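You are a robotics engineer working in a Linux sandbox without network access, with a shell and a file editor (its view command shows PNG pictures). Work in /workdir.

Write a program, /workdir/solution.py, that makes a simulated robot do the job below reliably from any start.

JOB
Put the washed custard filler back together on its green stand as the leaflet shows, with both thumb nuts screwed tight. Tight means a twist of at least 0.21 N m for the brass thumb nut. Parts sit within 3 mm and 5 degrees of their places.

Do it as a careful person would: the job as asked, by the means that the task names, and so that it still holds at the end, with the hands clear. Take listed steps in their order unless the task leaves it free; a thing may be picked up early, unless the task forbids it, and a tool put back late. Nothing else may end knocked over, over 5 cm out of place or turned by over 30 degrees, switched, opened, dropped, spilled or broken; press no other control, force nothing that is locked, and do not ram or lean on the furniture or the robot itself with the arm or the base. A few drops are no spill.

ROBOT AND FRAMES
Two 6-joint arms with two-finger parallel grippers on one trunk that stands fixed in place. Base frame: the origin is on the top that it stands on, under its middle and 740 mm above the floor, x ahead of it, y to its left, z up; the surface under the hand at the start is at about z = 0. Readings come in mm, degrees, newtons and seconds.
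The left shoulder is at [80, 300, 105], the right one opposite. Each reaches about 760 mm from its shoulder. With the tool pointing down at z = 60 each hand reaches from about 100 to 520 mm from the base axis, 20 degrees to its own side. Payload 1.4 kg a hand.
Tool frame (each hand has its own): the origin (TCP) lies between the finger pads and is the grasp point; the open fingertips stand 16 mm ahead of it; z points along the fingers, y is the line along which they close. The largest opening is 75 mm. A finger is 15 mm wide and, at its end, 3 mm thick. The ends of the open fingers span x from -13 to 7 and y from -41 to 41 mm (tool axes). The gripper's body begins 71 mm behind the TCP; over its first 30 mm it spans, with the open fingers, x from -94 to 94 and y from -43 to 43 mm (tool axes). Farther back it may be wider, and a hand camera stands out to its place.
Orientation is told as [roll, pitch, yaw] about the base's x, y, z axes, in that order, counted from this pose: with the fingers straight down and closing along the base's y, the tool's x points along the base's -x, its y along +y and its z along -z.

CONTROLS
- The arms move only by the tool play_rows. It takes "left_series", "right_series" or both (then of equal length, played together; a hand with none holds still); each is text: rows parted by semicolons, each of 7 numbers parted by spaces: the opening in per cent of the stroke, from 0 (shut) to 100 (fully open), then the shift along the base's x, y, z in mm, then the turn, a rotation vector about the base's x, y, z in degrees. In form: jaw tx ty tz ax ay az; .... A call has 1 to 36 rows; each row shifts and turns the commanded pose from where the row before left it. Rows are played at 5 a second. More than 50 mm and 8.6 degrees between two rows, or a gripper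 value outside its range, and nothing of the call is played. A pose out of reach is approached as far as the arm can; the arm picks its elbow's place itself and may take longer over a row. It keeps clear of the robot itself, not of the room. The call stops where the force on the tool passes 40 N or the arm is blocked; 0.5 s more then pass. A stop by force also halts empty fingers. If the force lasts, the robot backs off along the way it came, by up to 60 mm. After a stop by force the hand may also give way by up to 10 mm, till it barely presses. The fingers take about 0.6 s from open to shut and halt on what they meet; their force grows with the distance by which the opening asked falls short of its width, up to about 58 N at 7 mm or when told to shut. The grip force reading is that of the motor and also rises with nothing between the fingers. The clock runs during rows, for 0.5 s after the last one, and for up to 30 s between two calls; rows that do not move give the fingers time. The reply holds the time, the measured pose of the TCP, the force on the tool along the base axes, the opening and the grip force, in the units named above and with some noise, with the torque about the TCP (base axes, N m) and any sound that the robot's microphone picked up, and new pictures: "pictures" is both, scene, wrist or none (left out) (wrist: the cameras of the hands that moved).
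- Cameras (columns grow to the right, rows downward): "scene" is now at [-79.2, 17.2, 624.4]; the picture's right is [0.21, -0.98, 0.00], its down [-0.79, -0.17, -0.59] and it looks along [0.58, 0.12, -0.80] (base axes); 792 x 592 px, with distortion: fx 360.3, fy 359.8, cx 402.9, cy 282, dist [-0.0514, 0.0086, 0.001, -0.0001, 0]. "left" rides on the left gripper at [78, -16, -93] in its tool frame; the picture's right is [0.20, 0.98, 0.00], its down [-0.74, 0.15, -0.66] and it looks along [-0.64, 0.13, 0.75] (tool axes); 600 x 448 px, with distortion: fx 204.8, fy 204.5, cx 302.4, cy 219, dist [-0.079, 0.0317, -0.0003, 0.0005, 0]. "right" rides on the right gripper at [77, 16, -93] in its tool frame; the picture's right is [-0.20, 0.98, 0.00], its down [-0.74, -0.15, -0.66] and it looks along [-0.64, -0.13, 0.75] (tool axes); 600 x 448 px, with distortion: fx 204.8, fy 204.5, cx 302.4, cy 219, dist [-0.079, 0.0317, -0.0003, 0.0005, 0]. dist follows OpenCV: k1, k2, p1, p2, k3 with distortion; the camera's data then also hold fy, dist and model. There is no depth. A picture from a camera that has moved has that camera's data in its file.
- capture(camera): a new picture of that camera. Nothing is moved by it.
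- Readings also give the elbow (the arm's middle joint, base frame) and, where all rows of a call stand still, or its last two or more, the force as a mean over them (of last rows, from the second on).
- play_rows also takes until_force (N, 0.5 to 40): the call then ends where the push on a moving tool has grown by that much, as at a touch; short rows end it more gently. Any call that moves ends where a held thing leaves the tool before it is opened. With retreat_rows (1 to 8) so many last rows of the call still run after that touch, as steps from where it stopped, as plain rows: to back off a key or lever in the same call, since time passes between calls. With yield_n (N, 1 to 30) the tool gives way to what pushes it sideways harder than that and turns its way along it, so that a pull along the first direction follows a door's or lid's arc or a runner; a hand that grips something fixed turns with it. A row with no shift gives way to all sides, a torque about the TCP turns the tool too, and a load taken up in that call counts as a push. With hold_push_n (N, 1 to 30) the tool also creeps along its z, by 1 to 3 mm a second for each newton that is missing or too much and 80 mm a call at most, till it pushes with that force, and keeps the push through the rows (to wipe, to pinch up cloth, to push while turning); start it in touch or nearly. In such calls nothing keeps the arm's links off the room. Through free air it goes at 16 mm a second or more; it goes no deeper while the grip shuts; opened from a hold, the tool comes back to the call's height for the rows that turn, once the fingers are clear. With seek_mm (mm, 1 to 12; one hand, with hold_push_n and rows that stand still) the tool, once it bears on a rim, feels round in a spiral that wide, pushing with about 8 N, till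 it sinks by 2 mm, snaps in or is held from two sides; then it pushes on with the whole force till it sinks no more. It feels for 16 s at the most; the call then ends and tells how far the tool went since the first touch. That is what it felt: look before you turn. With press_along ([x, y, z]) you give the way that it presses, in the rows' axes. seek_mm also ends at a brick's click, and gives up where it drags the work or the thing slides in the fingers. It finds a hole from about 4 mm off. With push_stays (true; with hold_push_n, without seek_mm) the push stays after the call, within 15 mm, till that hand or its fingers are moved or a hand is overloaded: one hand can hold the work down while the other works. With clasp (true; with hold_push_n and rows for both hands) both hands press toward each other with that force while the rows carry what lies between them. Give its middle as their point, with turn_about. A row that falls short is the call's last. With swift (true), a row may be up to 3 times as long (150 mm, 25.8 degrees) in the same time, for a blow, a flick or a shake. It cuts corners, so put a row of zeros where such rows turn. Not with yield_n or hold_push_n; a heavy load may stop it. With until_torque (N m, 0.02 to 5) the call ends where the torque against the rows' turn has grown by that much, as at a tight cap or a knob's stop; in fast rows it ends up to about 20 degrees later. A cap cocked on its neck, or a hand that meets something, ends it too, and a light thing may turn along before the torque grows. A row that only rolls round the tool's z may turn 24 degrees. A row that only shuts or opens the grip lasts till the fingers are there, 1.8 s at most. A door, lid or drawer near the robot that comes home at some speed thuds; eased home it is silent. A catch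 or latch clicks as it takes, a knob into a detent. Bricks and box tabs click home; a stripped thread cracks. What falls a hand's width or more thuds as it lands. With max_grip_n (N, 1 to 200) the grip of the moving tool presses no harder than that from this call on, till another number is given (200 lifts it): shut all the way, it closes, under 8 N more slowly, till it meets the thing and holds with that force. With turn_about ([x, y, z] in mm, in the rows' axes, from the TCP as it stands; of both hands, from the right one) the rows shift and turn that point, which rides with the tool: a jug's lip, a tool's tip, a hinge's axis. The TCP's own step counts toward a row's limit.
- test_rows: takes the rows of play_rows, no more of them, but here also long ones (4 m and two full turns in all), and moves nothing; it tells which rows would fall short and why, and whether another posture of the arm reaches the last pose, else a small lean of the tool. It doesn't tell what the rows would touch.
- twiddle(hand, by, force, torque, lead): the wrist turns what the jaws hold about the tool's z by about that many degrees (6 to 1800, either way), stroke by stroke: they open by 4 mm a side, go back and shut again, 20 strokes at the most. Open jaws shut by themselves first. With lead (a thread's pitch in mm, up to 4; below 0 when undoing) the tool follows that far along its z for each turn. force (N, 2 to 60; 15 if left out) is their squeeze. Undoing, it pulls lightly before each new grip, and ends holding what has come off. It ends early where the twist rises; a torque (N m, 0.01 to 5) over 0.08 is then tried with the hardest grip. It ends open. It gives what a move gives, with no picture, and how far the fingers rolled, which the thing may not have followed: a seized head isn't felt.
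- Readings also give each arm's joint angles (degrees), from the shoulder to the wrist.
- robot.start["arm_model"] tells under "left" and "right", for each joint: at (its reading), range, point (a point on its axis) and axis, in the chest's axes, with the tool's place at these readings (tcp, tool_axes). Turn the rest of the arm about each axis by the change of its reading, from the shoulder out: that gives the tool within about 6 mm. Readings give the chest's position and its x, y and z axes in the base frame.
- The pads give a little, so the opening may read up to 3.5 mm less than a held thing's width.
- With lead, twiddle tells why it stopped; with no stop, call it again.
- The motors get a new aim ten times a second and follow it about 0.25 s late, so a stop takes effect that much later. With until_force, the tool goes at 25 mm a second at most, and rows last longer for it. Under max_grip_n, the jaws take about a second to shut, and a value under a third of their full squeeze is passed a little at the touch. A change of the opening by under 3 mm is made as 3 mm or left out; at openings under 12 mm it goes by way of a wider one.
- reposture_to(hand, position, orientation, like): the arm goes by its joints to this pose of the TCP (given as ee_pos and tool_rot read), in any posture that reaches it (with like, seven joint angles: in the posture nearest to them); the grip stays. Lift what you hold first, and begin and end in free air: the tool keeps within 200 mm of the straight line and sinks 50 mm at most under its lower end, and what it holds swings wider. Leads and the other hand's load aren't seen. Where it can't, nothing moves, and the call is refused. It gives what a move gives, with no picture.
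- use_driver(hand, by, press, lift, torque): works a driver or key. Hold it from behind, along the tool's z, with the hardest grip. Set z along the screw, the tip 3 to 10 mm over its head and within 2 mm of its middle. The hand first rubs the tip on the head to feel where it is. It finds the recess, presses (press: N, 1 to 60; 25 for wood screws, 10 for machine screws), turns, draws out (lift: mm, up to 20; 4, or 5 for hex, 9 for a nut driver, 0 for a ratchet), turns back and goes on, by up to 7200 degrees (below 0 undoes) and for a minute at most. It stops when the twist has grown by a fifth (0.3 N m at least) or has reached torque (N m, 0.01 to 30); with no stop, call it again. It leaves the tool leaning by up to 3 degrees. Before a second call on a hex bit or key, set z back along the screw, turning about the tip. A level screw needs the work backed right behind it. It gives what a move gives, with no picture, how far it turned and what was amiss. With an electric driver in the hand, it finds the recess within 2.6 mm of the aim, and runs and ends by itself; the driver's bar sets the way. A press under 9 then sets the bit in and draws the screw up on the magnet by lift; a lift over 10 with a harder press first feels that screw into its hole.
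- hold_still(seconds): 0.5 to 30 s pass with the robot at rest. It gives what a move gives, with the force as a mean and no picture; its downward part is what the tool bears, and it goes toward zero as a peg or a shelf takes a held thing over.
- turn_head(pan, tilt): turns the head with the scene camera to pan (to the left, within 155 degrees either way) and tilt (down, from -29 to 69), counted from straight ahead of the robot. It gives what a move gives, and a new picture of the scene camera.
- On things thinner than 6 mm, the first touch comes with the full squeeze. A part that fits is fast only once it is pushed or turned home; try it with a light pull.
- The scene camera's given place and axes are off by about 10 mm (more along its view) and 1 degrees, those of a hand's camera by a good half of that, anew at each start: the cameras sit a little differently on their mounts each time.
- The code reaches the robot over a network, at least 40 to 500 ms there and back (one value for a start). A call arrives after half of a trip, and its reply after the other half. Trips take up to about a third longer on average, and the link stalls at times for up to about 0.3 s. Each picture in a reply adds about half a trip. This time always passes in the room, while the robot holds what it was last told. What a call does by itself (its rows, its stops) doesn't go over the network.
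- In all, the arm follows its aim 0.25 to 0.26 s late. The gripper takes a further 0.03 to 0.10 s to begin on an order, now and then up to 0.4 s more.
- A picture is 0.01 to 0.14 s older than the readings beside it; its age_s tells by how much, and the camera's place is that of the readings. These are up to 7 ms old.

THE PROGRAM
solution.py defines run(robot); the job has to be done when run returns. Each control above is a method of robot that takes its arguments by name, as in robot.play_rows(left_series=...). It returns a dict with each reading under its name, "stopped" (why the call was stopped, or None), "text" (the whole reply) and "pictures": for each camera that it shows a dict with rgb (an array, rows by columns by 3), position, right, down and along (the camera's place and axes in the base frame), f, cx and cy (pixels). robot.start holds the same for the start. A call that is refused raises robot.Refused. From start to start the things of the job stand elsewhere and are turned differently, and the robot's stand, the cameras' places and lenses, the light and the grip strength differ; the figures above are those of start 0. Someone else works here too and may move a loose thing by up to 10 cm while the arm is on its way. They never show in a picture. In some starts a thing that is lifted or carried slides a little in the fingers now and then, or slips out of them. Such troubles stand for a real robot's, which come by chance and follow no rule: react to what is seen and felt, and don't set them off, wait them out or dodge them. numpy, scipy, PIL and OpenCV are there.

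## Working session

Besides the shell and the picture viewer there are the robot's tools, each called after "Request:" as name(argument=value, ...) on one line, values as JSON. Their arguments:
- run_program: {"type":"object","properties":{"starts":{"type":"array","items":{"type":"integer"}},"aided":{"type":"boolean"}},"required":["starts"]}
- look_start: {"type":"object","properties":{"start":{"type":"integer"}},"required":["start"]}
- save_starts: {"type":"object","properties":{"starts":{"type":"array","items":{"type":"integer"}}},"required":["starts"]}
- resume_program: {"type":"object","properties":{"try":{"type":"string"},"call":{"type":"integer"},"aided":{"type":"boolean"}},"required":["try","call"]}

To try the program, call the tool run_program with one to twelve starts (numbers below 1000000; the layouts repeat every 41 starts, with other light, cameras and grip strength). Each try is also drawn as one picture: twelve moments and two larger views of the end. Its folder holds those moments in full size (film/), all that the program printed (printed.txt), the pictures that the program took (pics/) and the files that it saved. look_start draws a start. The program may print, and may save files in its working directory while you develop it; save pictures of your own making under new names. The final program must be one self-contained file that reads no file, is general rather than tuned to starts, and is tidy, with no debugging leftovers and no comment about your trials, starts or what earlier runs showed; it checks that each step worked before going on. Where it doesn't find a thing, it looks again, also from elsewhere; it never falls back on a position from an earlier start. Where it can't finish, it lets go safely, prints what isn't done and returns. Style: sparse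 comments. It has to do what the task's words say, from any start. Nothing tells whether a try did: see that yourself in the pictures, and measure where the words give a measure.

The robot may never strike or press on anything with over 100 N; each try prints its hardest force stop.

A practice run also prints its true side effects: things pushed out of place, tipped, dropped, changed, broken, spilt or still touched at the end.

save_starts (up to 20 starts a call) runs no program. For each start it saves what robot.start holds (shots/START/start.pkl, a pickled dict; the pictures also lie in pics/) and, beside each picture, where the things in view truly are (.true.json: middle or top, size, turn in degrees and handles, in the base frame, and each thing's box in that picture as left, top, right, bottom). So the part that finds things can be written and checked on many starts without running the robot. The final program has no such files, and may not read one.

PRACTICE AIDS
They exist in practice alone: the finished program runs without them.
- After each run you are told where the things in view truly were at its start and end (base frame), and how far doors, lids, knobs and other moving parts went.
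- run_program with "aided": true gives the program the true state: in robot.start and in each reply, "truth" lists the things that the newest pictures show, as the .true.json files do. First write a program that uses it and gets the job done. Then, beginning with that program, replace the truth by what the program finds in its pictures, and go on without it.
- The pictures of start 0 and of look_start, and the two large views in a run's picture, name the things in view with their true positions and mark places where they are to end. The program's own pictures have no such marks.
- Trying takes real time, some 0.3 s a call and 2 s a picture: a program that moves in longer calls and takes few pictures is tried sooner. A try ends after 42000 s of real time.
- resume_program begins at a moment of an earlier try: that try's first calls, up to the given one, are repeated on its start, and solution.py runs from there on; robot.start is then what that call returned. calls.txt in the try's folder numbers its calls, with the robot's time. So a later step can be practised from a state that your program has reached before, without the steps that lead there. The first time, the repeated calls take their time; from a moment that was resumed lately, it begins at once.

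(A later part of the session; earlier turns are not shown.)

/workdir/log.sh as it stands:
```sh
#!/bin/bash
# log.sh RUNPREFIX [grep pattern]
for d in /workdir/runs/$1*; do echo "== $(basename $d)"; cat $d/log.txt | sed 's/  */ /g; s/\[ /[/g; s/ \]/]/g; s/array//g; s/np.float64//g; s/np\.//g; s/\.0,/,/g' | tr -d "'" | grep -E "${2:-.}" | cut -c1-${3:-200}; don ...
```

Request:
run_program(starts=[3,4,7,12,15,16,18,20,21,25], aided=true)

```text
start 3: the program ran to its end; ended at 1617 s after 579 calls; force stops 0; side effects: none; picture: runs/061_start3/film.png
truly, at the start (base frame, mm): custard filler stand middle [367.0, 4.0, 84.0], turned -89.0 degrees; white nozzle middle [193.0, 185.0, 26.0], turned -61.0 degrees; white nozzle middle [482.0, 168.0, 26.0], turned -133.0 degrees; white nozzle middle [477.0, 8.0, 26.0], turned -113.0 degrees; blue gasket middle [305.0, -310.0, 18.0], turned -90.0 degrees; red valve middle [295.0, 370.0, 42.0], turned -90.0 degrees; red valve middle [295.0, 300.0, 42.0], turned -90.0 degrees; red valve middle [295.0, 230.0, 42.0], turned -90.0 degrees; amber barrel middle [433.0, 472.0, 31.0], turned 68.0 degrees; amber barrel middle [539.0, 359.0, 31.0], turned -7.0 degrees; amber barrel middle [216.0, 396.0, 31.0], turned 10.0 degrees; clamp plate middle [395.0, -310.0, 19.0], turned -90.0 degrees; wooden push bar middle [209.0, -228.0, 9.0], turned -56.0 degrees; black piston middle [459.0, 290.0, 44.0], turned -104.0 degrees; black piston middle [116.0, 87.0, 44.0], turned 50.0 degrees; black piston middle [162.0, -35.0, 44.0], turned 66.0 degrees
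truly, at the end (base frame, mm): custard filler stand middle [366.0, 4.0, 84.0], turned -89.0 degrees; blue gasket middle [366.0, 4.0, 82.0], turned -89.0 degrees; amber barrel middle [366.0, 4.0, 115.0], turned 28.0 degrees; amber barrel middle [368.0, -71.0, 115.0], turned -70.0 degrees; amber barrel middle [365.0, 81.0, 115.0], turned -95.0 degrees; clamp plate middle [366.0, 4.0, 149.0], turned 91.0 degrees; wooden push bar middle [367.0, 5.0, 197.0], turned 91.0 degrees; black piston middle [366.0, 5.0, 162.0], turned -148.0 degrees; black piston middle [368.0, -71.0, 162.0], turned -66.0 degrees; black piston middle [365.0, 80.0, 162.0], turned 112.0 degrees; brass thumb nut middle [369.0, -118.0, 160.0], turned 15.0 degrees; brass thumb nut middle [364.0, 126.0, 160.0], turned 99.0 degrees
44 the nozzle is not where it was | 501 the piston is not in the fingers | 579 The filler is together and both nuts are tight. cpu 84 wall 3591 rss 269

start 4: the program ran to its end; ended at 560 s after 179 calls; force stops 0; side effects: none; picture: runs/061_start4/film.png
truly, at the start (base frame, mm): custard filler stand middle [363.0, -105.0, 84.0], turned -96.0 degrees; white nozzle middle [304.0, 380.0, 26.0], turned 108.0 degrees; white nozzle middle [185.0, -102.0, 26.0], turned -83.0 degrees; white nozzle middle [148.0, -6.0, 26.0], turned 125.0 degrees; blue gasket middle [305.0, -410.0, 18.0], turned -90.0 degrees; red valve middle [295.0, 270.0, 42.0], turned -90.0 degrees; red valve middle [295.0, 200.0, 42.0], turned -90.0 degrees; red valve middle [295.0, 130.0, 42.0], turned -90.0 degrees; amber barrel middle [516.0, 145.0, 31.0], turned -49.0 degrees; amber barrel middle [483.0, 314.0, 31.0], turned -112.0 degrees; amber barrel middle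 [414.0, 117.0, 31.0], turned 33.0 degrees; clamp plate middle [395.0, -410.0, 19.0], turned -90.0 degrees; wooden push bar middle [546.0, -452.0, 20.0], turned -6.0 degrees; black piston middle [516.0, -39.0, 44.0], turned 119.0 degrees; black piston middle [533.0, -315.0, 44.0], turned -117.0 degrees; black piston middle [495.0, -179.0, 44.0], turned -37.0 degrees
truly, at the end (base frame, mm): custard filler stand middle [363.0, -105.0, 84.0], turned -96.0 degrees; white nozzle middle [371.0, -29.0, 74.0], turned 34.0 degrees; white nozzle middle [354.0, -181.0, 74.0], turned -101.0 degrees; white nozzle middle [364.0, -105.0, 74.0], turned 91.0 degrees; blue gasket middle [363.0, -105.0, 82.0], turned 84.0 degrees; red valve middle [295.0, 270.0, 42.0], turned -90.0 degrees; red valve middle [295.0, 200.0, 42.0], turned -90.0 degrees; red valve middle [295.0, 130.0, 42.0], turned -90.0 degrees; amber barrel middle [516.0, 145.0, 31.0], turned -49.0 degrees; amber barrel middle [483.0, 314.0, 31.0], turned -112.0 degrees; amber barrel middle [414.0, 117.0, 31.0], turned 33.0 degrees; clamp plate middle [395.0, -410.0, 19.0], turned -90.0 degrees; wooden push bar middle [546.0, -452.0, 20.0], turned -6.0 degrees; black piston middle [516.0, -39.0, 44.0], turned 119.0 degrees; black piston middle [533.0, -315.0, 44.0], turned -117.0 degrees; black piston middle [495.0, -179.0, 44.0], turned -37.0 degrees
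ies have failed | 165 the left arm was stopped: it fell short | 167 the left arm was stopped: it fell short | 169 the left arm was stopped: it fell short | 171 the left arm was stopped: it fell short | 173 the left arm was stopped: it fell short | 175 the left arm was stopped: it fell short | 177 the left arm was stopped: it fell short | 179 the left arm was stopped: it fell short | 179 Not done: the hands are not clear | 179 Not done: 3 x valve not in place, 3 x barrel not in place, 1 x plate n cpu 77 wall 660 rss 275

start 7: the program ran to its end; ended at 1456 s after 568 calls; force stops 0; side effects: none; picture: runs/061_start7/film.png
truly, at the start (base frame, mm): custard filler stand middle [315.0, 250.0, 84.0], turned -90.0 degrees; white nozzle middle [304.0, 688.0, 26.0], turned 98.0 degrees; white nozzle middle [481.0, 613.0, 26.0], turned -173.0 degrees; white nozzle middle [298.0, 433.0, 26.0], turned -172.0 degrees; blue gasket middle [255.0, -60.0, 18.0], turned -90.0 degrees; red valve middle [245.0, 620.0, 42.0], turned -90.0 degrees; red valve middle [245.0, 550.0, 42.0], turned -90.0 degrees; red valve middle [245.0, 480.0, 42.0], turned -90.0 degrees; amber barrel middle [71.0, 486.0, 31.0], turned -107.0 degrees; amber barrel middle [369.0, 463.0, 31.0], turned -176.0 degrees; amber barrel middle [550.0, 490.0, 31.0], turned 35.0 degrees; clamp plate middle [345.0, -60.0, 19.0], turned -90.0 degrees; wooden push bar middle [470.0, -124.0, 9.0], turned 42.0 degrees; black piston middle [433.0, 191.0, 44.0], turned -89.0 degrees; black piston middle [176.0, 216.0, 44.0], turned -161.0 degrees; black piston middle [168.0, 368.0, 44.0], turned 50.0 degrees
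truly, at the end (base frame, mm): custard filler stand middle [315.0, 250.0, 84.0], turned -90.0 degrees; blue gasket middle [315.0, 250.0, 82.0], turned -90.0 degrees; amber barrel middle [315.0, 250.0, 115.0], turned 118.0 degrees; amber barrel middle [314.0, 326.0, 115.0], turned 109.0 degrees; amber barrel middle [315.0, 174.0, 115.0], turned 34.0 degrees; clamp plate middle [315.0, 251.0, 149.0], turned -90.0 degrees; wooden push bar middle [314.0, 250.0, 197.0], turned 90.0 degrees; black piston middle [314.0, 174.0, 163.0], turned -44.0 degrees; black piston middle [314.0, 326.0, 162.0], turned -176.0 degrees; black piston middle [315.0, 250.0, 162.0], turned 81.0 degrees; brass thumb nut middle [315.0, 128.0, 160.0], turned 117.0 degrees; brass thumb nut middle [315.0, 372.0, 160.0], turned 118.0 degrees
535 the right hand has met something | 568 The filler is together and both nuts are tight. cpu 81 wall 3178 rss 282

start 12: the program ran to its end; ended at 1668 s after 642 calls; force stops 0; side effects: none; picture: runs/061_start12/film.png
truly, at the start (base frame, mm): custard filler stand middle [350.0, 192.0, 84.0], turned -94.0 degrees; white nozzle middle [239.0, 449.0, 26.0], turned -95.0 degrees; white nozzle middle [191.0, 308.0, 26.0], turned 146.0 degrees; white nozzle middle [183.0, 113.0, 26.0], turned 99.0 degrees; blue gasket middle [305.0, -110.0, 18.0], turned -90.0 degrees; red valve middle [295.0, 570.0, 42.0], turned -90.0 degrees; red valve middle [295.0, 500.0, 42.0], turned -90.0 degrees; red valve middle [295.0, 430.0, 42.0], turned -90.0 degrees; amber barrel middle [86.0, 520.0, 31.0], turned 71.0 degrees; amber barrel middle [401.0, 436.0, 31.0], turned -168.0 degrees; amber barrel middle [556.0, 459.0, 31.0],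 turned -97.0 degrees; clamp plate middle [395.0, -110.0, 19.0], turned -90.0 degrees; wooden push bar middle [536.0, -156.0, 17.0], turned -55.0 degrees; black piston middle [239.0, 234.0, 44.0], turned 54.0 degrees; black piston middle [452.0, 69.0, 44.0], turned 6.0 degrees; black piston middle [545.0, 283.0, 44.0], turned 39.0 degrees
truly, at the end (base frame, mm): custard filler stand middle [350.0, 192.0, 84.0], turned -94.0 degrees; blue gasket middle [350.0, 193.0, 82.0], turned -94.0 degrees; amber barrel middle [356.0, 267.0, 115.0], turned -67.0 degrees; amber barrel middle [350.0, 194.0, 115.0], turned 174.0 degrees; amber barrel middle [345.0, 117.0, 115.0], turned -156.0 degrees; clamp plate middle [351.0, 193.0, 149.0], turned -94.0 degrees; wooden push bar middle [351.0, 193.0, 197.0], turned 86.0 degrees; black piston middle [350.0, 193.0, 162.0], turned 20.0 degrees; black piston middle [356.0, 268.0, 162.0], turned 93.0 degrees; black piston middle [344.0, 118.0, 162.0], turned 7.0 degrees; brass thumb nut middle [341.0, 71.0, 160.0], turned -98.0 degrees; brass thumb nut middle [359.0, 314.0, 160.0], turned -126.0 degrees
74 the nozzle is not in the fingers | 227 the left arm was stopped: it fell short | 234 the left arm was stopped: it fell short | 262 the nut is not in its place | 273 the nut is not where it was | 627 no place to put the bar down | 642 The filler is together and both nuts are tight. cpu 112 wall 3562 rss 277

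start 15: the program ran to its end; ended at 1594 s after 582 calls; force stops 0; side effects: none; picture: runs/061_start15/film.png
truly, at the start (base frame, mm): custard filler stand middle [420.0, 101.0, 84.0], turned 71.0 degrees; white nozzle middle [90.0, 154.0, 26.0], turned -92.0 degrees; white nozzle middle [471.0, 501.0, 26.0], turned -136.0 degrees; white nozzle middle [136.0, 421.0, 26.0], turned 133.0 degrees; blue gasket middle [305.0, -210.0, 18.0], turned -90.0 degrees; red valve middle [295.0, 470.0, 42.0], turned -90.0 degrees; red valve middle [295.0, 400.0, 42.0], turned -90.0 degrees; red valve middle [295.0, 330.0, 42.0], turned -90.0 degrees; amber barrel middle [240.0, 372.0, 31.0], turned 168.0 degrees; amber barrel middle [427.0, 316.0, 31.0], turned -91.0 degrees; amber barrel middle [505.0, 431.0, 31.0], turned 133.0 degrees; clamp plate middle [395.0, -210.0, 19.0], turned -90.0 degrees; wooden push bar middle [576.0, -159.0, 18.0], turned 175.0 degrees; black piston middle [508.0, 301.0, 44.0], turned 20.0 degrees; black piston middle [235.0, 25.0, 44.0], turned 11.0 degrees; black piston middle [479.0, -223.0, 44.0], turned 169.0 degrees
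truly, at the end (base frame, mm): custard filler stand middle [420.0, 101.0, 84.0], turned 71.0 degrees; blue gasket middle [420.0, 101.0, 82.0], turned -109.0 degrees; amber barrel middle [445.0, 172.0, 115.0], turned -137.0 degrees; amber barrel middle [420.0, 101.0, 115.0], turned -125.0 degrees; amber barrel middle [395.0, 28.0, 115.0], turned 54.0 degrees; clamp plate middle [420.0, 101.0, 149.0], turned -109.0 degrees; wooden push bar middle [420.0, 100.0, 197.0], turned -109.0 degrees; black piston middle [445.0, 173.0, 163.0], turned 0.0 degrees; black piston middle [420.0, 101.0, 162.0], turned 37.0 degrees; black piston middle [395.0, 28.0, 162.0], turned -165.0 degrees; brass thumb nut middle [460.0, 216.0, 160.0], turned 167.0 degrees; brass thumb nut middle [381.0, -14.0, 160.0], turned -49.0 degrees
64 the nozzle is not where it was | 582 The filler is together and both nuts are tight. cpu 86 wall 3788 rss 279

start 16: the program ran to its end; ended at 1682 s after 595 calls; force stops 0; side effects: filler bar is still touched; picture: runs/061_start16/film.png
truly, at the start (base frame, mm): custard filler stand middle [344.0, 213.0, 84.0], turned -99.0 degrees; white nozzle middle [429.0, 536.0, 26.0], turned -78.0 degrees; white nozzle middle [236.0, 534.0, 26.0], turned -13.0 degrees; white nozzle middle [223.0, 176.0, 26.0], turned 83.0 degrees; blue gasket middle [305.0, -110.0, 18.0], turned -90.0 degrees; red valve middle [295.0, 570.0, 42.0], turned -90.0 degrees; red valve middle [295.0, 500.0, 42.0], turned -90.0 degrees; red valve middle [295.0, 430.0, 42.0], turned -90.0 degrees; amber barrel middle [464.0, 371.0, 31.0], turned 164.0 degrees; amber barrel middle [507.0, 560.0, 31.0], turned -20.0 degrees; amber barrel middle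 [544.0, 386.0, 31.0], turned 3.0 degrees; clamp plate middle [395.0, -110.0, 19.0], turned -90.0 degrees; wooden push bar middle [212.0, -37.0, 9.0], turned -76.0 degrees; black piston middle [124.0, 462.0, 44.0], turned -158.0 degrees; black piston middle [162.0, 110.0, 44.0], turned 23.0 degrees; black piston middle [468.0, 267.0, 44.0], turned 63.0 degrees
truly, at the end (base frame, mm): custard filler stand middle [344.0, 213.0, 84.0], turned -99.0 degrees; blue gasket middle [344.0, 212.0, 82.0], turned -99.0 degrees; amber barrel middle [344.0, 214.0, 115.0], turned 169.0 degrees; amber barrel middle [332.0, 138.0, 115.0], turned -74.0 degrees; amber barrel middle [355.0, 288.0, 115.0], turned 23.0 degrees; clamp plate middle [344.0, 213.0, 149.0], turned -99.0 degrees; wooden push bar middle [349.0, 221.0, 218.0], turned -100.0 degrees; black piston middle [355.0, 288.0, 162.0], turned 92.0 degrees; black piston middle [343.0, 213.0, 162.0], turned 44.0 degrees; black piston middle [331.0, 139.0, 162.0], turned -22.0 degrees; brass thumb nut middle [324.0, 93.0, 160.0], turned -15.0 degrees; brass thumb nut middle [364.0, 333.0, 160.0], turned 102.0 degrees; leaflet middle [660.0, 115.0, 133.0], turned -83.0 degrees
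  r = _umath_linalg.det(a, signature=signature)
lgerror_svd_nonconvergence
    raise LinAlgError("SVD did not converge")
numpy.linalg.LinAlgError: SVD did not converge
 cpu 84 wall 3837 rss 274

start 18: the program ran to its end; ended at 1522 s after 499 calls; force stops 0; side effects: none; picture: runs/061_start18/film.png
truly, at the start (base frame, mm): custard filler stand middle [352.0, 84.0, 84.0], turned -89.0 degrees; white nozzle middle [275.0, 263.0, 26.0], turned -100.0 degrees; white nozzle middle [286.0, 553.0, 26.0], turned 116.0 degrees; white nozzle middle [224.0, 144.0, 26.0], turned -53.0 degrees; blue gasket middle [305.0, -210.0, 18.0], turned -90.0 degrees; red valve middle [295.0, 470.0, 42.0], turned -90.0 degrees; red valve middle [295.0, 400.0, 42.0], turned -90.0 degrees; red valve middle [295.0, 330.0, 42.0], turned -90.0 degrees; amber barrel middle [452.0, 370.0, 31.0], turned -64.0 degrees; amber barrel middle [170.0, 218.0, 31.0], turned 137.0 degrees; amber barrel middle [459.0, 138.0, 31.0], turned -176.0 degrees; clamp plate middle [395.0, -210.0, 19.0], turned -90.0 degrees; wooden push bar middle [516.0, -288.0, 9.0], turned -130.0 degrees; black piston middle [488.0, 220.0, 44.0], turned 29.0 degrees; black piston middle [509.0, 292.0, 44.0], turned -90.0 degrees; black piston middle [470.0, 0.0, 44.0], turned -67.0 degrees
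truly, at the end (base frame, mm): custard filler stand middle [352.0, 84.0, 84.0], turned -89.0 degrees; blue gasket middle [352.0, 83.0, 82.0], turned -89.0 degrees; amber barrel middle [354.0, 8.0, 115.0], turned -138.0 degrees; amber barrel middle [351.0, 160.0, 115.0], turned 93.0 degrees; amber barrel middle [352.0, 84.0, 115.0], turned 155.0 degrees; clamp plate middle [353.0, 84.0, 149.0], turned -89.0 degrees; wooden push bar middle [352.0, 83.0, 197.0], turned -89.0 degrees; black piston middle [351.0, 160.0, 162.0], turned 30.0 degrees; black piston middle [352.0, 84.0, 162.0], turned -120.0 degrees; black piston middle [353.0, 8.0, 163.0], turned -91.0 degrees; brass thumb nut middle [350.0, 206.0, 160.0], turned 174.0 degrees; brass thumb nut middle [354.0, -38.0, 160.0], turned 12.0 degrees
499 The filler is together and both nuts are tight. cpu 71 wall 3327 rss 274

start 20: the program ran to its end; ended at 1029 s after 337 calls; force stops 0; side effects: none; picture: runs/061_start20/film.png
truly, at the start (base frame, mm): custard filler stand middle [361.0, 24.0, 84.0], turned -89.0 degrees; white nozzle middle [253.0, 20.0, 26.0], turned -20.0 degrees; white nozzle middle [355.0, 422.0, 26.0], turned 145.0 degrees; white nozzle middle [482.0, -1.0, 26.0], turned -3.0 degrees; blue gasket middle [305.0, -310.0, 18.0], turned -90.0 degrees; red valve middle [295.0, 370.0, 42.0], turned -90.0 degrees; red valve middle [295.0, 300.0, 42.0], turned -90.0 degrees; red valve middle [295.0, 230.0, 42.0], turned -90.0 degrees; amber barrel middle [452.0, 343.0, 31.0], turned -45.0 degrees; amber barrel middle [471.0, -97.0, 31.0], turned -101.0 degrees; amber barrel middle [492.0, 99.0, 31.0], turned -101.0 degrees; clamp plate middle [395.0,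 -310.0, 19.0], turned -90.0 degrees; wooden push bar middle [566.0, -301.0, 9.0], turned 13.0 degrees; black piston middle [205.0, 238.0, 44.0], turned -91.0 degrees; black piston middle [160.0, 57.0, 44.0], turned -160.0 degrees; black piston middle [543.0, -106.0, 44.0], turned 29.0 degrees
truly, at the end (base frame, mm): custard filler stand middle [361.0, 24.0, 84.0], turned -89.0 degrees; blue gasket middle [361.0, 24.0, 82.0], turned 91.0 degrees; amber barrel middle [359.0, 101.0, 115.0], turned -4.0 degrees; amber barrel middle [362.0, -53.0, 115.0], turned -85.0 degrees; amber barrel middle [361.0, 24.0, 115.0], turned -94.0 degrees; clamp plate middle [361.0, 25.0, 149.0], turned 91.0 degrees; wooden push bar middle [566.0, -301.0, 9.0], turned 13.0 degrees; black piston middle [205.0, 238.0, 44.0], turned -91.0 degrees; black piston middle [160.0, 57.0, 44.0], turned -160.0 degrees; black piston middle [543.0, -106.0, 44.0], turned 29.0 degrees; brass thumb nut middle [358.0, 146.0, 168.0], turned -124.0 degrees; brass thumb nut middle [364.0, -98.0, 168.0], turned 107.0 degrees
ace is out of reach | 325 a place is out of reach | 326 a place is out of reach | 327 a place is out of reach | 328 a place is out of reach | 329 a place is out of reach | 330 a place is out of reach | 331 a place is out of reach | 332 a place is out of reach | 333 a place is out of reach | 334 a place is out of reach | 335 a place is out of reach | 336 a place is out of reach | 336 Giving up: too many tries have failed | 337 Not done: 3 x piston not in place, 1 x bar not in place, nuts not tigh cpu 84 wall 1211 rss 282

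start 21: the program ran to its end; ended at 1004 s after 319 calls; force stops 0; side effects: none; picture: runs/061_start21/film.png
truly, at the start (base frame, mm): custard filler stand middle [347.0, 14.0, 84.0], turned -90.0 degrees; white nozzle middle [380.0, 473.0, 26.0], turned 16.0 degrees; white nozzle middle [120.0, 136.0, 26.0], turned -97.0 degrees; white nozzle middle [538.0, 247.0, 26.0], turned -145.0 degrees; blue gasket middle [305.0, -310.0, 18.0], turned -90.0 degrees; red valve middle [295.0, 370.0, 42.0], turned -90.0 degrees; red valve middle [295.0, 300.0, 42.0], turned -90.0 degrees; red valve middle [295.0, 230.0, 42.0], turned -90.0 degrees; amber barrel middle [237.0, 229.0, 31.0], turned 116.0 degrees; amber barrel middle [527.0, 347.0, 31.0], turned 170.0 degrees; amber barrel middle [203.0, 101.0, 31.0], turned -25.0 degrees; clamp plate middle [395.0, -310.0, 19.0], turned -90.0 degrees; wooden push bar middle [558.0, -343.0, 9.0], turned 80.0 degrees; black piston middle [447.0, 133.0, 44.0], turned 12.0 degrees; black piston middle [508.0, -147.0, 44.0], turned -99.0 degrees; black piston middle [410.0, 292.0, 44.0], turned 71.0 degrees
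truly, at the end (base frame, mm): custard filler stand middle [347.0, 14.0, 84.0], turned -90.0 degrees; blue gasket middle [347.0, 14.0, 82.0], turned -90.0 degrees; amber barrel middle [347.0, 91.0, 115.0], turned 71.0 degrees; amber barrel middle [347.0, 14.0, 115.0], turned 124.0 degrees; amber barrel middle [346.0, -62.0, 115.0], turned -55.0 degrees; clamp plate middle [347.0, 14.0, 149.0], turned 90.0 degrees; wooden push bar middle [558.0, -343.0, 9.0], turned 80.0 degrees; black piston middle [447.0, 133.0, 44.0], turned 12.0 degrees; black piston middle [508.0, -147.0, 44.0], turned -99.0 degrees; black piston middle [410.0, 292.0, 44.0], turned 71.0 degrees; brass thumb nut middle [240.0, -190.0, 9.0], turned 125.0 degrees; brass thumb nut middle [504.0, -63.0, 9.0], turned -138.0 degrees
nut has shifted | 265 the nut has shifted | 269 the nut has shifted | 273 the nut has shifted | 277 the nut has shifted | 281 the nut has shifted | 285 the nut has shifted | 289 the nut has shifted | 293 the nut has shifted | 297 the nut has shifted | 301 the nut has shifted | 305 the nut has shifted | 309 the nut has shifted | 314 the nut has shifted | 318 the nut has shifted | 318 Giving up: too many tries have failed | 319 Not done: 2 x nut not in place, 3 x piston not in place, 1 x bar not i cpu 81 wall 1170 rss 278

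start 25: the program ran to its end; ended at 2014 s after 749 calls; force stops 0; side effects: filler piston2 is still touched; picture: runs/061_start25/film.png
truly, at the start (base frame, mm): custard filler stand middle [357.0, 221.0, 84.0], turned -88.0 degrees; white nozzle middle [505.0, 367.0, 26.0], turned 16.0 degrees; white nozzle middle [345.0, 660.0, 26.0], turned 9.0 degrees; white nozzle middle [140.0, 536.0, 26.0], turned -102.0 degrees; blue gasket middle [305.0, -110.0, 18.0], turned -90.0 degrees; red valve middle [295.0, 570.0, 42.0], turned -90.0 degrees; red valve middle [295.0, 500.0, 42.0], turned -90.0 degrees; red valve middle [295.0, 430.0, 42.0], turned -90.0 degrees; amber barrel middle [88.0, 461.0, 31.0], turned 169.0 degrees; amber barrel middle [467.0, 448.0, 31.0], turned -39.0 degrees; amber barrel middle [224.0, 327.0, 31.0], turned 86.0 degrees; clamp plate middle [395.0, -110.0, 19.0], turned -90.0 degrees; wooden push bar middle [483.0, -61.0, 25.0], turned -110.0 degrees; black piston middle [517.0, 213.0, 44.0], turned -104.0 degrees; black piston middle [224.0, 52.0, 44.0], turned 103.0 degrees; black piston middle [494.0, 107.0, 44.0], turned 166.0 degrees
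truly, at the end (base frame, mm): custard filler stand middle [357.0, 221.0, 84.0], turned -88.0 degrees; blue gasket middle [357.0, 221.0, 82.0], turned -88.0 degrees; amber barrel middle [356.0, 221.0, 115.0], turned 35.0 degrees; amber barrel middle [358.0, 144.0, 115.0], turned -126.0 degrees; amber barrel middle [354.0, 296.0, 115.0], turned -18.0 degrees; clamp plate middle [357.0, 221.0, 149.0], turned -88.0 degrees; wooden push bar middle [299.0, -45.0, 23.0], turned -63.0 degrees; black piston middle [358.0, 145.0, 162.0], turned -88.0 degrees; black piston middle [356.0, 221.0, 162.0], turned 150.0 degrees; black piston middle [354.0, 296.0, 162.0], turned -132.0 degrees; brass thumb nut middle [353.0, 343.0, 160.0], turned 165.0 degrees; brass thumb nut middle [360.0, 99.0, 160.0], turned 65.0 degrees; leaflet middle [683.0, 160.0, 133.0], turned -90.0 degrees
247 the nut is not where it was | 553 the right hand has met something | 565 the bar cannot be taken as planned | 656 the left hand has met something | P: raise RuntimeError('cap')
                                               ^^^^^^^^^^^^^^^^^^^^^^^^^
RuntimeError: cap
 cpu 121 wall 4006 rss 276
```

```bash
cd /workdir && ./log.sh 061_start4 . 220 | sed -n 1,200p | grep -v '^\[.* q ' | head -48; cat src/p4_rig.py
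```

```text
== 061_start4
[3 12s p1] scan head [gasket, plate, rack, bar, valve, piston, barrel, nut, nozzle] -> [] 9.4s
[18 105s p12] scan head [gasket, plate, rack, bar, valve, piston, barrel, nut, nozzle] -> [] 9.3s
[18 105s p12] parts [(gasket, 303, -410, 18, 1.5), (plate, 393, -411, 16, 1.4), (rack, 323, 199, 0, 1.5), (bar, 552, -459, 3, 1.7), (valve, 293, 269, 25, 2.3), (valve, 294, 129, 24, 2.3), (valve, 294, 199, 24, 2.2), (pis
[18 105s p12] checkpoint ready
[25 137s p14] pick (gasket, right, [303, -413, 16.0], 10/1)
[33 164s p19] enter (gasket, ([0.1, 0.3, 0.]))
[39 188s p22] lower [1.1 -0.2 85.9]
[42 192s p23] on_seat (gasket, 0, 0.6)
[42 192s p23] checkpoint gasket
[49 212s p25] pick (nozzle, right, [183, -103, -0.0], 10)
[52 223s p26] enter (nozzle, ([-0.2, -0.2, -0.]))
[52 223s p26] lower [-0.6 75.5 74.5]
[56 233s p28] on_seat (nozzle, 76, -0.1)
[62 250s p30] >> the nozzle is not in the fingers
[66 255s p31] doubt (nozzle, [147, -6, 25.0], let_go)
[66 255s p31] let_go None
[66 255s p31] adopt nozzle [176. -16. 13.] lean 77 match 1.72
[66 255s p31] scan hand [nozzle] -> [] 5.5s
[67 264s p32] examine (nozzle, [176, -16, 13.0], 77, 1.5)
[75 288s p34] pick (nozzle, left, [303, 382, 0.0], 17)
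[78 301s p35] enter (nozzle, ([0.4, 0.1, 0.]))
[78 301s p35] lower [1. -75.7 73.]
[81 306s p36] on_seat (nozzle, -76, 0.1)
[88 327s p38] pick (nozzle, left, [176, -40, 8.0], -30)
[91 340s p39] enter (nozzle, ([0.5, 0.1, -0.]))
[91 340s p39] lower [1.4 0.3 74.4]
[94 345s p40] on_seat (nozzle, 0, 23.3)
[112 381s p41] push False
[114 385s p41] !! play_rows None {left hand out of reach, approached as far as the arm can: "row 1 (row 1: the arm cant take that pose from this posture; short by 0.0 mm and 4.0 degrees)"}
[115 388s p42] on_seat (nozzle, 0, 0.0)
[115 388s p42] checkpoint nozzle
[116 396s p42] >> the left arm was stopped: it fell short
[118 401s p42] >> the left arm was stopped: it fell short
[120 407s p42] >> the left arm was stopped: it fell short
[122 412s p42] >> the left arm was stopped: it fell short
[124 418s p42] >> the left arm was stopped: it fell short
[126 424s p42] >> the left arm was stopped: it fell short
[128 429s p42] >> the left arm was stopped: it fell short
[130 435s p42] >> the left arm was stopped: it fell short
[132 440s p42] >> the left arm was stopped: it fell short
[134 446s p42] >> the left arm was stopped: it fell short
[136 452s p42] >> the left arm was stopped: it fell short
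[138 457s p42] >> the left arm was stopped: it fell short
[140 462s p42] >> the left arm was stopped: it fell short
[142 468s p42] >> the left arm was stopped: it fell short
[144 474s p42] >> the left arm was stopped: it fell short
[146 479s p42] >> the left arm was stopped: it fell short


# ---------------------------------------------------------------- calibration

class Calibration:
    """Kalman filter over each arm's joint offsets, their drift, backlash, camera mount and base, over the
    scene camera's mount, and over the stand's pose."""

    SCENE, STAND = slice(60, 66), slice(66, 72)
    DRIFT = np.array([.04, .12, .12, .12, .06, .06])

    def __init__(self):
        arm = [1.2, 1.2, 1.2, 3, 3, 3, *self.DRIFT, .06, .03, .03, .03, .04, .04,
               5, 3.5, 5.5, .5, .5, .5, 8, 8, 5, .8, .8, .1]
        self.P = spread(*arm, *arm, 10, 10, 15, 1.2, 1.2, 1.2, 40, 40, .1, .03, .03, 8)
        self.x = np.zeros(72)
        for side in SIDES.values():
            self.x[self.block(side, 2)] = .2, .06, .06, .06, .1, .1
        self.origin = pose()

    @staticmethod
    def block(side, k):
        start = 15 * (1 - side) + 6 * k
        return slice(start, start + 6)

    def error(self, side, pull, x=None):
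        fixed, drift, backlash = ((self.x if x is None else x)[self.block(side, k)] for k in range(3))
        return fixed + drift - backlash * pull

    def mount(self, side, x=None):
        return nudge(MOUNTS[side], (self.x if x is None else x)[self.block(side, 3)])

    def base(self, side, x=None):
        foot = pose([60, 300 * side, 0])
        return nudge(foot, (self.x if x is None else x)[self.block(side, 4)]) @ inverse(foot)

    def stand(self, x=None):
        return nudge(self.origin, (self.x if x is None else x)[self.STAND])

    def moved(self, side, degrees):
        keep, block = np.exp(-degrees / 60), self.block(side, 1)
        self.x[block] *= keep
        self.P[block] *= keep
        self.P[:, block] *= keep
        self.P[block, block] += spread(*self.DRIFT) * (1 - keep ** 2)

    def loosen(self, shift, spin):
        self.P[self.STAND, self.STAND] += spread(shift, shift, 0, 0, 0, spin)

    def linearise(self, model, x):
        M = model(x)
        return M, np.transpose([offset(model(x + .01 * e), M) / .01 for e in np.eye(len(x))])

    def measure(self, view, shape, eye, thing, least=.45):
        """Fits the shape, whose pose is thing(x), in a view from eye(x), and learns from it."""
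        view.pose = eye(self.x)

        def model(x):
            return view.pose @ inverse(eye(x)) @ thing(x)

        expected, H = self.linearise(model, self.x)
        floor = spread(.1, .1, .1, .04, .04, .04)
        cov = H @ self.P @ H.T + floor
        wide = np.trace(cov[:3, :3]) > 3 ** 2
        for effort in (1, 3) if wide else (0, 1):
            M = search([view], shape, expected, cov * (1.5 if wide else 9), 900 * effort, 6) if effort else expected
            M, known = fit([view], shape, M, expected, 9 * cov, (4, 3, 2, 2) if effort else (3, 2, 2))
            edge, _, share = quality([view], shape, M)
            miss = offset(M, expected)
            if edge > least and share > .12 and miss @ np.linalg.solve(9 * cov, miss) < 12:
                break
        else:
            return False
        noise = np.linalg.inv(known + np.linalg.inv(9 * cov)) + floor
        x = self.x
        for _ in range(3 if wide else 1):
            predicted, H = self.linearise(model, x) if x is not self.x else (expected, H)
            gain = self.P @ H.T @ np.linalg.inv(H @ self.P @ H.T + noise)
            x = self.x + gain @ (offset(M, predicted) + H @ (x - self.x))
        self.x, self.P = x, self.P - gain @ H @ self.P
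        self.P = (self.P + self.P.T) / 2
        view.pose = eye(self.x)
        return True


# ---------------------------------------------------------------- arms

WEIGHTS = {'plate': 1.5, 'gasket': .5, 'bar': .6}


class Trouble(Exception):
    pass


def row(opening, step):
    return ' '.join(f'{v:.2f}' for v in (opening / .75, *step))


class Arm:
    """Moves in joint space and feeds forward the sag and friction of each joint."""

    SLACK = np.array([.35, 1.05, 1.25, .9, .65, .85])
    STIFFNESS = np.array([1.4, 1.4, 1.4, .17, .17, .087])
    # Degrees without load, and per N m of the arm's own weight.
    SAG = np.array([[0, .06, 0, .13, 0, 0], [0, .04, 0, .59, .38, 0]])
    FRICTION = np.array([[.35, .42, .27, .58, .73, .74], [0, .09, .09, 0, .49, 0]])
    CENTRES = (0, 0, 130), (120, 0, 55), (0, 0, -30), (-44, 0, -110)

    def __init__(self, robot, name, calibration):
        self.robot, self.name, self.side, self.calibration = robot, name, SIDES[name], calibration
        self.jaw, self.held, self.grip, self.taken = 75., None, None, None
        self.trim, self.ways = np.zeros((3, 6)), np.zeros(6, int)
        self.verdicts, self.snags = {}, 0
        self.read(robot.start)
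        self.anchor()

    def anchor(self):
        self.aim, self.sent, self.unsure = self.q.copy(), forward(self.side, self.q), 1.5

    def read(self, reply):
        self.reply = reply
        R = Rotation.from_euler('xyz', reply[self.name + '_tool_rot'], degrees=True).as_matrix()
        self.q = joints(self.side, pose(reply[self.name + '_ee_pos'], R @ FLIP))
        self.opening = reply[self.name + '_opening']
        self.force = np.array(reply[self.name + '_ft_force'])
        self.moment = np.array(reply[self.name + '_moment'])

    def pull(self):
        return (self.aim - self.q) / self.SLACK

    def angles(self):
        return self.q + self.calibration.error(self.side, self.pull())

    def tool(self):
        return self.reach(self.angles())

    def reach(self, q):
        return self.calibration.base(self.side) @ forward(self.side, q)

    def solve(self, M):
        return joints(self.side, inverse(self.calibration.base(self.side)) @ M)

    def limits(self):
        shift = self.calibration.error(self.side, 0)
        return Q_MIN + shift, Q_MAX + shift

    def room(self, q):
        low, high = self.limits()
        return np.nan_to_num(np.minimum(q - low, high - q).min(-1), nan=-90)

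    def stretched(self, M):
        """Whether the arm is so straight at these tool poses that its errors are not the usual ones."""
        q = self.solve(M)
        return ~(abs(joints(self.side, M) - q).max(-1) < 8) | (q[..., 2] < 30)

    def within(self, q):
        low, high = self.limits()
        return q.clip(low + 2, high - 2)

    def outward(self, X):
        d = (X - [60, 300 * self.side, 0]) * [1, 1, 0]
        return d / length(d)[..., None]

    def leaned(self, tools, angles, pivot, rolled):
        """Tool poses leaned outward about a point of the tool; if rolled, only along the line of the grip."""
        R = tools[:, :3, :3]
        point = tools[:, :3, 3] + R @ pivot
        way = self.outward(point)
        if rolled:
            way = R[:, :, 1] * np.sign((R[:, :, 1] * way).sum(1))[:, None]
        tools = tools.copy()
        tools[:, :3, :3] = turn(np.cross(way, UP) * np.reshape(angles, (-1, 1))) @ R
        tools[:, :3, 3] = point - tools[:, :3, :3] @ pivot
        return tools

    def eased(self, M, most, pivot=PAD, rolled=False):
        """M, leaned as little as it takes to be in reach."""
        angles = np.arange(0, most + .1, .5)
        tools = self.leaned(np.tile(M, (len(angles), 1, 1)), angles, pivot, rolled)
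        return tools[self.room(self.solve(tools)).clip(None, 2).argmax()]

    def span(self):
        return self.opening if self.held else self.jaw

    def hand(self, M, opening):
        return [(fingers(round(opening)), M), (palm(self.side), M), (camera(self.side), M)]

    def bodies(self, q=None, opening=None):
        *frames, M = self.calibration.base(self.side) @ links(self.side, self.angles() if q is None else q)
        return self.hand(M, self.opening if opening is None else opening) + list(zip(LINKS, frames))

    def play(self, aims=(), still=0, jaw=None, picture=False, **options):
        """Sends joint aims as rows, whose shifts count in tenths of a millimetre; tells whether they all ran.
        A new opening of the jaws is reached first."""
        start, ran, stride = self.q, True, 2 if options.get('swift') else 1
        rows, self.jaw = ([], self.jaw) if jaw is None else ([self.aim] * 2, jaw)
        aims = np.clip([self.aim, *aims], Q_MIN, Q_MAX)
        for before, aim in zip(aims, aims[1:]):
            d = offset(forward(self.side, aim), forward(self.side, before)) / stride
            rows.extend(np.linspace(before, aim, int(max(length(d[:3]) / 44, length(d[3:]) / 7.8)) + 2)[1:])
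        rows += [aims[-1]] * still
        while rows and ran:
            series, sent = [], self.sent
            for aim in rows[:36]:
                d = offset(forward(self.side, aim), sent)
                d = np.r_[d[:3].round(1), d[3:].round(2)]
                series.append(row(self.jaw, d))
                sent = nudge(sent, d)
            rows = rows[36:]
            self.read(self.robot.play_rows(**{self.name + '_series': ';'.join(series)}, **options,
                                           pictures='wrist' if picture and not rows else 'none'))
            self.aim, self.sent = aim, sent
            ran = not self.reply['stopped'] and not any('out of reach' in key for key in self.reply)
        if not ran:
            self.anchor()
        self.calibration.moved(self.side, abs(self.q - start).max())
        return ran

    def allowed(self, path, opening, first=0):
        """Whether the robot's guard would let the joints follow a path, from that step of it on."""
        stops = [self.sent, *(forward(self.side, aim) for aim in self.aims(path).clip(Q_MIN, Q_MAX))]
        series = ';'.join(row(opening, offset(b, a)) for a, b in zip(stops, stops[1:]))
        short = re.search(r'fall short: row ([\d, ]+)', self.robot.test_rows(**{self.name + '_series': series})['text'])
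        return not short or int(short[1].split(',')[-1]) <= first

    def lag(self, q):
        """Sag and friction of each joint in a posture."""
        heights = [sum(apply(M, X)[2] for M, X in zip(links(self.side, q + .01 * e), self.CENTRES)) for e in np.eye(7, 6)]
        torque = .981 * np.degrees(np.subtract(heights[:6], heights[6]))
        return self.SAG[0] + self.SAG[1] * torque, self.FRICTION[0] + self.FRICTION[1] * abs(torque)

    def aims(self, path, push=0.):
        """Aims that make the joints follow a path of true angles."""
        path = np.asarray(path)
        steps = np.diff(np.vstack([self.angles(), path]), axis=0)
        ways = np.sign(steps).astype(int) * (abs(steps) > .012)
        for k in range(1, len(ways)):
            ways[k] = np.where(ways[k], ways[k], ways[k - 1])
        sag, friction = np.swapaxes([self.lag(q) for q in path], 0, 1)
        lead = sag + friction * ways + self.trim[ways, range(6)]
        lead += [self.bend(*step) for step in zip(path, np.broadcast_to(push, len(path)))]
        self.ways = ways[-1]
        return path - self.calibration.error(self.side, lead / self.SLACK) + lead

    def bend(self, q, push=0.):
        """How far the aims must lead to carry the load and push down with so many newtons."""
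        point, lift = PAD, -push
        if self.held:
            point, lift = apply(self.grip, self.held.shape.centre), lift + WEIGHTS.get(self.held.kind, 0)
        if not lift:
            return np.zeros(6)
        heights = [apply(forward(self.side, q + .01 * e), point)[2] for e in np.eye(7, 6)]
        return np.degrees(np.subtract(heights[:6], heights[6])) * lift / 10 / self.STIFFNESS

    def follow(self, path, still=1, **options):
        """Follows a path through free air; tells whether the arm got to its end. What it misses by
        corrects the pose that the robot is believed to aim at."""
        if not self.play(self.aims(path), still, **options):
            return False
        miss = offset(forward(self.side, self.angles()), forward(self.side, np.clip(path[-1], *self.limits())))
        if length(miss[:3]) > 16 + 6 * self.unsure:
            return False
        gain = self.unsure / (self.unsure + .8)
        sent = nudge(self.sent, gain * miss)
        if self.room(path[-1]) > 1.5 and np.isfinite(joints(self.side, sent)).all():
            self.sent, self.aim, self.unsure = sent, joints(self.side, sent), (1 - gain) * self.unsure + .003
        return True

    def straight(self, A, B, step):
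        d = offset(B, A)
        n = int(max(length(d[:3]), 3 * length(d[3:])) / step) + 1
        path = self.solve(np.array([nudge(A, d * k) for k in np.linspace(0, 1, n + 1)[1:]]))
        if self.room(path).min() < min(self.room(self.angles()), -3):
            raise Trouble('a straight move is out of reach')
        return path

    def swing(self, stops):
        """A path through joint-space stops that starts and ends gently."""
        stops = np.array(stops)
        cost = [max(*abs(b - a) / 6, length(offset(forward(self.side, b), forward(self.side, a))[:3]) / 32, 1e-3)
                for a, b in zip(stops, stops[1:])]
        along = np.r_[0, np.cumsum(cost)]
        t = np.linspace(0, 1, int(1.3 * along[-1]) + 4)[1:]
        t = (.35 * t + .65 * t * t * (3 - 2 * t)) * along[-1]
        return np.transpose([np.interp(t, along, column) for column in stops.T])

    def run_up(self, M):
        """Joint angles from which every joint comes onto M the way that it goes on downwards."""
        goal = self.solve(M)
        down = self.solve(shifted(M, -5 * UP)) - goal
        return goal - np.where(abs(down) > .05, np.sign(down), 1) * np.maximum(abs(down), .7), goal

    def approach(self, M):
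        start, goal = self.run_up(M)
        if not self.room(goal) > -3:
            raise Trouble('a place is out of reach')
        back = np.linspace(self.angles(), start, int(abs(start - self.angles()).max() / 1.5) + 3)[1:]
        return [*back, *np.linspace(start, goal, 6)]

    def settle(self, M, tolerance, tries=3, picture=False):
        """Brings the pads to M, coming from above, and trims the aims till they land near enough."""
        for _ in range(tries):
            path = self.approach(M)
            if not self.follow(path, picture=picture):
                raise Trouble(f'the {self.name} hand has met something')
            self.trim[self.ways, range(6)] += .6 * (path[-1] - self.angles()).clip(-1, 1)
            miss = apply(self.tool(), PAD) - apply(M, PAD)
            if length(miss[:2]) < tolerance and abs(miss[2]) < 1 + tolerance:
                break

    def set_jaw(self, opening, force=200):
        self.play(still=1 if opening else 3, jaw=opening, max_grip_n=force)

    def picture(self):
        if self.name not in self.reply.get('pictures', {}):
            self.play(still=1, picture=True)
        return self.reply['pictures'][self.name]

    def eye(self):
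        """The camera's present pose as a function of the calibration."""
        q, pull, known = self.q, self.pull(), self.calibration
        side = self.side
        return lambda x: known.base(side, x) @ forward(side, q + known.error(side, pull, x)) @ known.mount(side, x)

    def relax(self):
        """Takes back the part of the aim that presses on something."""
        sag, friction = self.lag(self.q)
        rest = self.q + sag + self.bend(self.q)
        rest += np.clip(self.aim - rest, -friction / 2, friction / 2)
        self.play(np.linspace(self.aim, rest, int(abs(rest - self.aim).max() / 2) + 2)[1:])

    def shift(self, M, step=1.5, still=1, **options):
        """Moves straight to M where something may be touched on the way."""
        return self.play(self.aims(self.straight(self.tool(), M, step)), still, **options)
```

```bash
cd /workdir && cat pl.py; python pl.py 061_start4 94 122; sed -n 113,121p runs/061_start4/calls.txt | cut -c1-500; grep -n "Q_MIN\|Q_MAX" src/p1_geo.py; sed -n '/^def joints/,$p' src/p1_geo.py
```

```text
from tr import load
import numpy as np,sys
np.set_printoptions(precision=1,suppress=True,linewidth=200)
for p in load(sys.argv[1],'plays.pkl'):
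    if int(sys.argv[2])<=p['call']<=int(sys.argv[3]): print(p['call'],p['side'],p['held'],p['q'].round().astype(int),(p['aim']-p['q']),p['force'].round().astype(int),p['foot'][:3,3],p['ok'])
94 1 None [  67   43   46   81  119 -108] [-0.3  1.  -0.2  0.3  0.1 -0.4] [-3  4 -2] [ -0.6  -0.  155.5] True
95 1 None [53 50 23 80 91  1] [-0.5 -0.   1.9 -0.8 -0.8  0.7] [-2  3 -1] [ -6.8   2.5 153.2] True
96 1 None [54 46 34 75 91  2] [ 0.4 -1.9  1.  -1.3  0.7  0.6] [ 3 -3  2] [  0.4  -1.8 140.6] True
97 1 None [54 43 45 67 91  2] [ 0.5 -1.7  0.5 -0.8  1.   0.8] [ 4 -4  2] [ -0.3  -0.4 118.6] True
98 1 None [54 42 45 67 92  2] [ 0.2 -1.5  0.5 -0.7  0.5  0.6] [ 2 -3  2] [  1.    1.5 121. ] True
99 1 None [54 43 45 67 91  2] [-0.3 -0.3  1.7 -0.  -0.7 -0.7] [ 2 -4  6] [  0.8  -1.9 118.2] True
100 1 None [54 42 46 67 91  2] [ 0.5 -0.3  2.2 -0.4 -0.7  0.7] [ 4 -2  6] [  0.7  -1.7 118.1] True
101 1 None [54 42 47 65 91  1] [ 0.4  1.   2.1  2.6 -0.7 -0.4] [ 3 -2  6] [ -0.7   1.9 113.2] True
102 1 None [54 41 49 64 91  2] [-0.4  1.6  2.   2.8 -0.7  0.6] [ 1 -2  7] [ -0.8   2.1 112.8] True
103 1 None [54 42 49 63 91  2] [-0.4  2.6  3.   4.6 -0.4 -0.6] [ 0 -2 10] [ -2.3   3.8 110.1] True
104 1 None [54 42 50 63 92  2] [-0.4  2.7  3.2  4.4  1.   0.5] [ 1 -4 11] [ -2.7   3.7 109.7] True
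105 1 None [54 42 50 62 91  2] [-0.4  4.2  3.8  6.  -0.5 -0.7] [ 0 -2 14] [ -1.7   3.8 108.7] True
106 1 None [54 41 51 62 91  2] [-0.4  5.7  4.2  7.6  1.2  0.5] [ 0 -1 16] [ -1.4   3.3 107.5] True
107 1 None [54 42 50 63 91  2] [-0.5  6.4  5.6  7.9  1.2 -1. ] [ 0 -2 21] [  1.8   1.4 102.1] True
108 1 None [54 41 52 62 91  2] [-0.5  6.9  5.5  7.9  1.3 -0.9] [-1 -1 20] [  1.8   1.3 102. ] True
109 1 None [54 41 53 61 91  2] [-0.5  8.8  5.6 10.   1.3  0.5] [ 1 -2 25] [  1.7   1.4 102. ] True
110 1 None [54 42 52 62 91  2] [-0.5  9.2  7.1 10.9  1.4 -1.2] [-1 -3 28] [ 2.2  2.1 97.4] True
111 1 None [54 42 53 61 91  2] [-0.6  9.4  7.5 10.6  1.3 -1.1] [ 0 -3 28] [ 2.4  2.2 97.4] True
112 1 None [54 42 53 62 91  2] [-0.6 10.7  8.7 11.8  1.4 -1.1] [-2  0 30] [ 2.5  2.6 97.3] True
113 1 None [54 41 52 61 91  2] [-0.   1.5  0.9  0.9  0.3 -0.6] [-2  2  7] [ -1.2   0.4 103.6] True
114 1 None [54 40 52 60 91  2] [0. 0. 0. 0. 0. 0.] [ 1 -1  1] [ -4.    3.3 114. ] False
115 1 None [54 40 47 66 91  2] [  0.    8.5 -20.6  11.3  -0.1  -0.1] [-4  4 -2] [  1.8  -4.7 133.5] True
116 1 None [-10 -47  97  40  82  -1] [ 9.8  4.3 -7.1  0.4  9.4  0.2] [ 1 -1  2] [ 125.8 -421.1  440.3] True
117 1 None [-22 -50 103  39  71  -2] [12.1  3.5 -6.4  0.1 11.5  0.3] [ 1 -2  2] [ 133.1 -436.4  412.3] True
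118 1 None [-10 -47  97  39  81   0] [10.9  4.9 -8.7  2.5 11.3  0.6] [-1  2 -3] [ 121.7 -419.8  442.1] True
119 1 None [-20 -50 103  38  73   0] [ 9.9  3.6 -6.4 -0.1  8.8  0.6] [0 0 2] [ 128.1 -430.6  413. ] True
120 1 None [-10 -47  97  39  81   0] [10.5  4.8 -8.5  2.4 10.9  0.1] [ 1 -1 -2] [ 121.8 -418.9  442.8] True
121 1 None [-20 -50 104  38  72  -1] [10.6  3.8 -6.8  0.3  9.5  0.2] [1 0 2] [ 128.5 -431.6  413.2] True
122 1 None [-10 -47  97  39  81   0] [11.1  4.9 -8.6  2.4 11.6  0.4] [ 0  1 -2] [ 122.1 -419.6  441.9] True
113 383.3 s play_rows
114 385.4 s play_rows
115 388.1 s play_rows
116 395.8 s play_rows
117 397.4 s play_rows
118 401.3 s play_rows
119 403.2 s play_rows
120 406.9 s play_rows
121 408.7 s play_rows
85:Q_MIN = np.array([-144., -84., 22., -84., 6., -114.7])
86:Q_MAX = np.array([169., 114., 171., 84.8, 174., 114.7])
def joints(side, M):
    """Joint angles for tool poses (..., 4, 4); NaN beyond the arm's length."""
    R, w = M[..., :3, :3] @ FLIP, wrist_point(side, M)
    swing = np.arctan2(w[..., 1], w[..., 0])
    c, s = np.cos(swing)[..., None], np.sin(swing)[..., None]
    outward, across = c * R[..., 0, :] + s * R[..., 1, :], c * R[..., 1, :] - s * R[..., 0, :]
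    pitch = np.arctan2(outward[..., 2], R[..., 2, 2])
    x = np.hypot(w[..., 0], w[..., 1]) - 20 + 74 * np.sin(pitch)
    z = w[..., 2] + 74 * np.cos(pitch)
    fore = length(FOREARM)
    k = (x * x + z * z - 264 ** 2 - fore ** 2) / (2 * 264 * fore)
    bend = np.arccos(np.where(abs(k) < 1, k, np.nan))
    shoulder = np.arctan2(x, z) - np.arctan2(fore * np.sin(bend), 264 + fore * np.cos(bend))
    elbow = bend + np.arctan2(FOREARM[2], FOREARM[0])
    return np.degrees(np.stack([
        -side * swing, shoulder, elbow, pitch + np.pi - shoulder - elbow,
        np.pi / 2 - side * np.arcsin(np.clip(across[..., 2], -1, 1)),
        side * np.arctan2(across[..., 0], across[..., 1])], -1))
```

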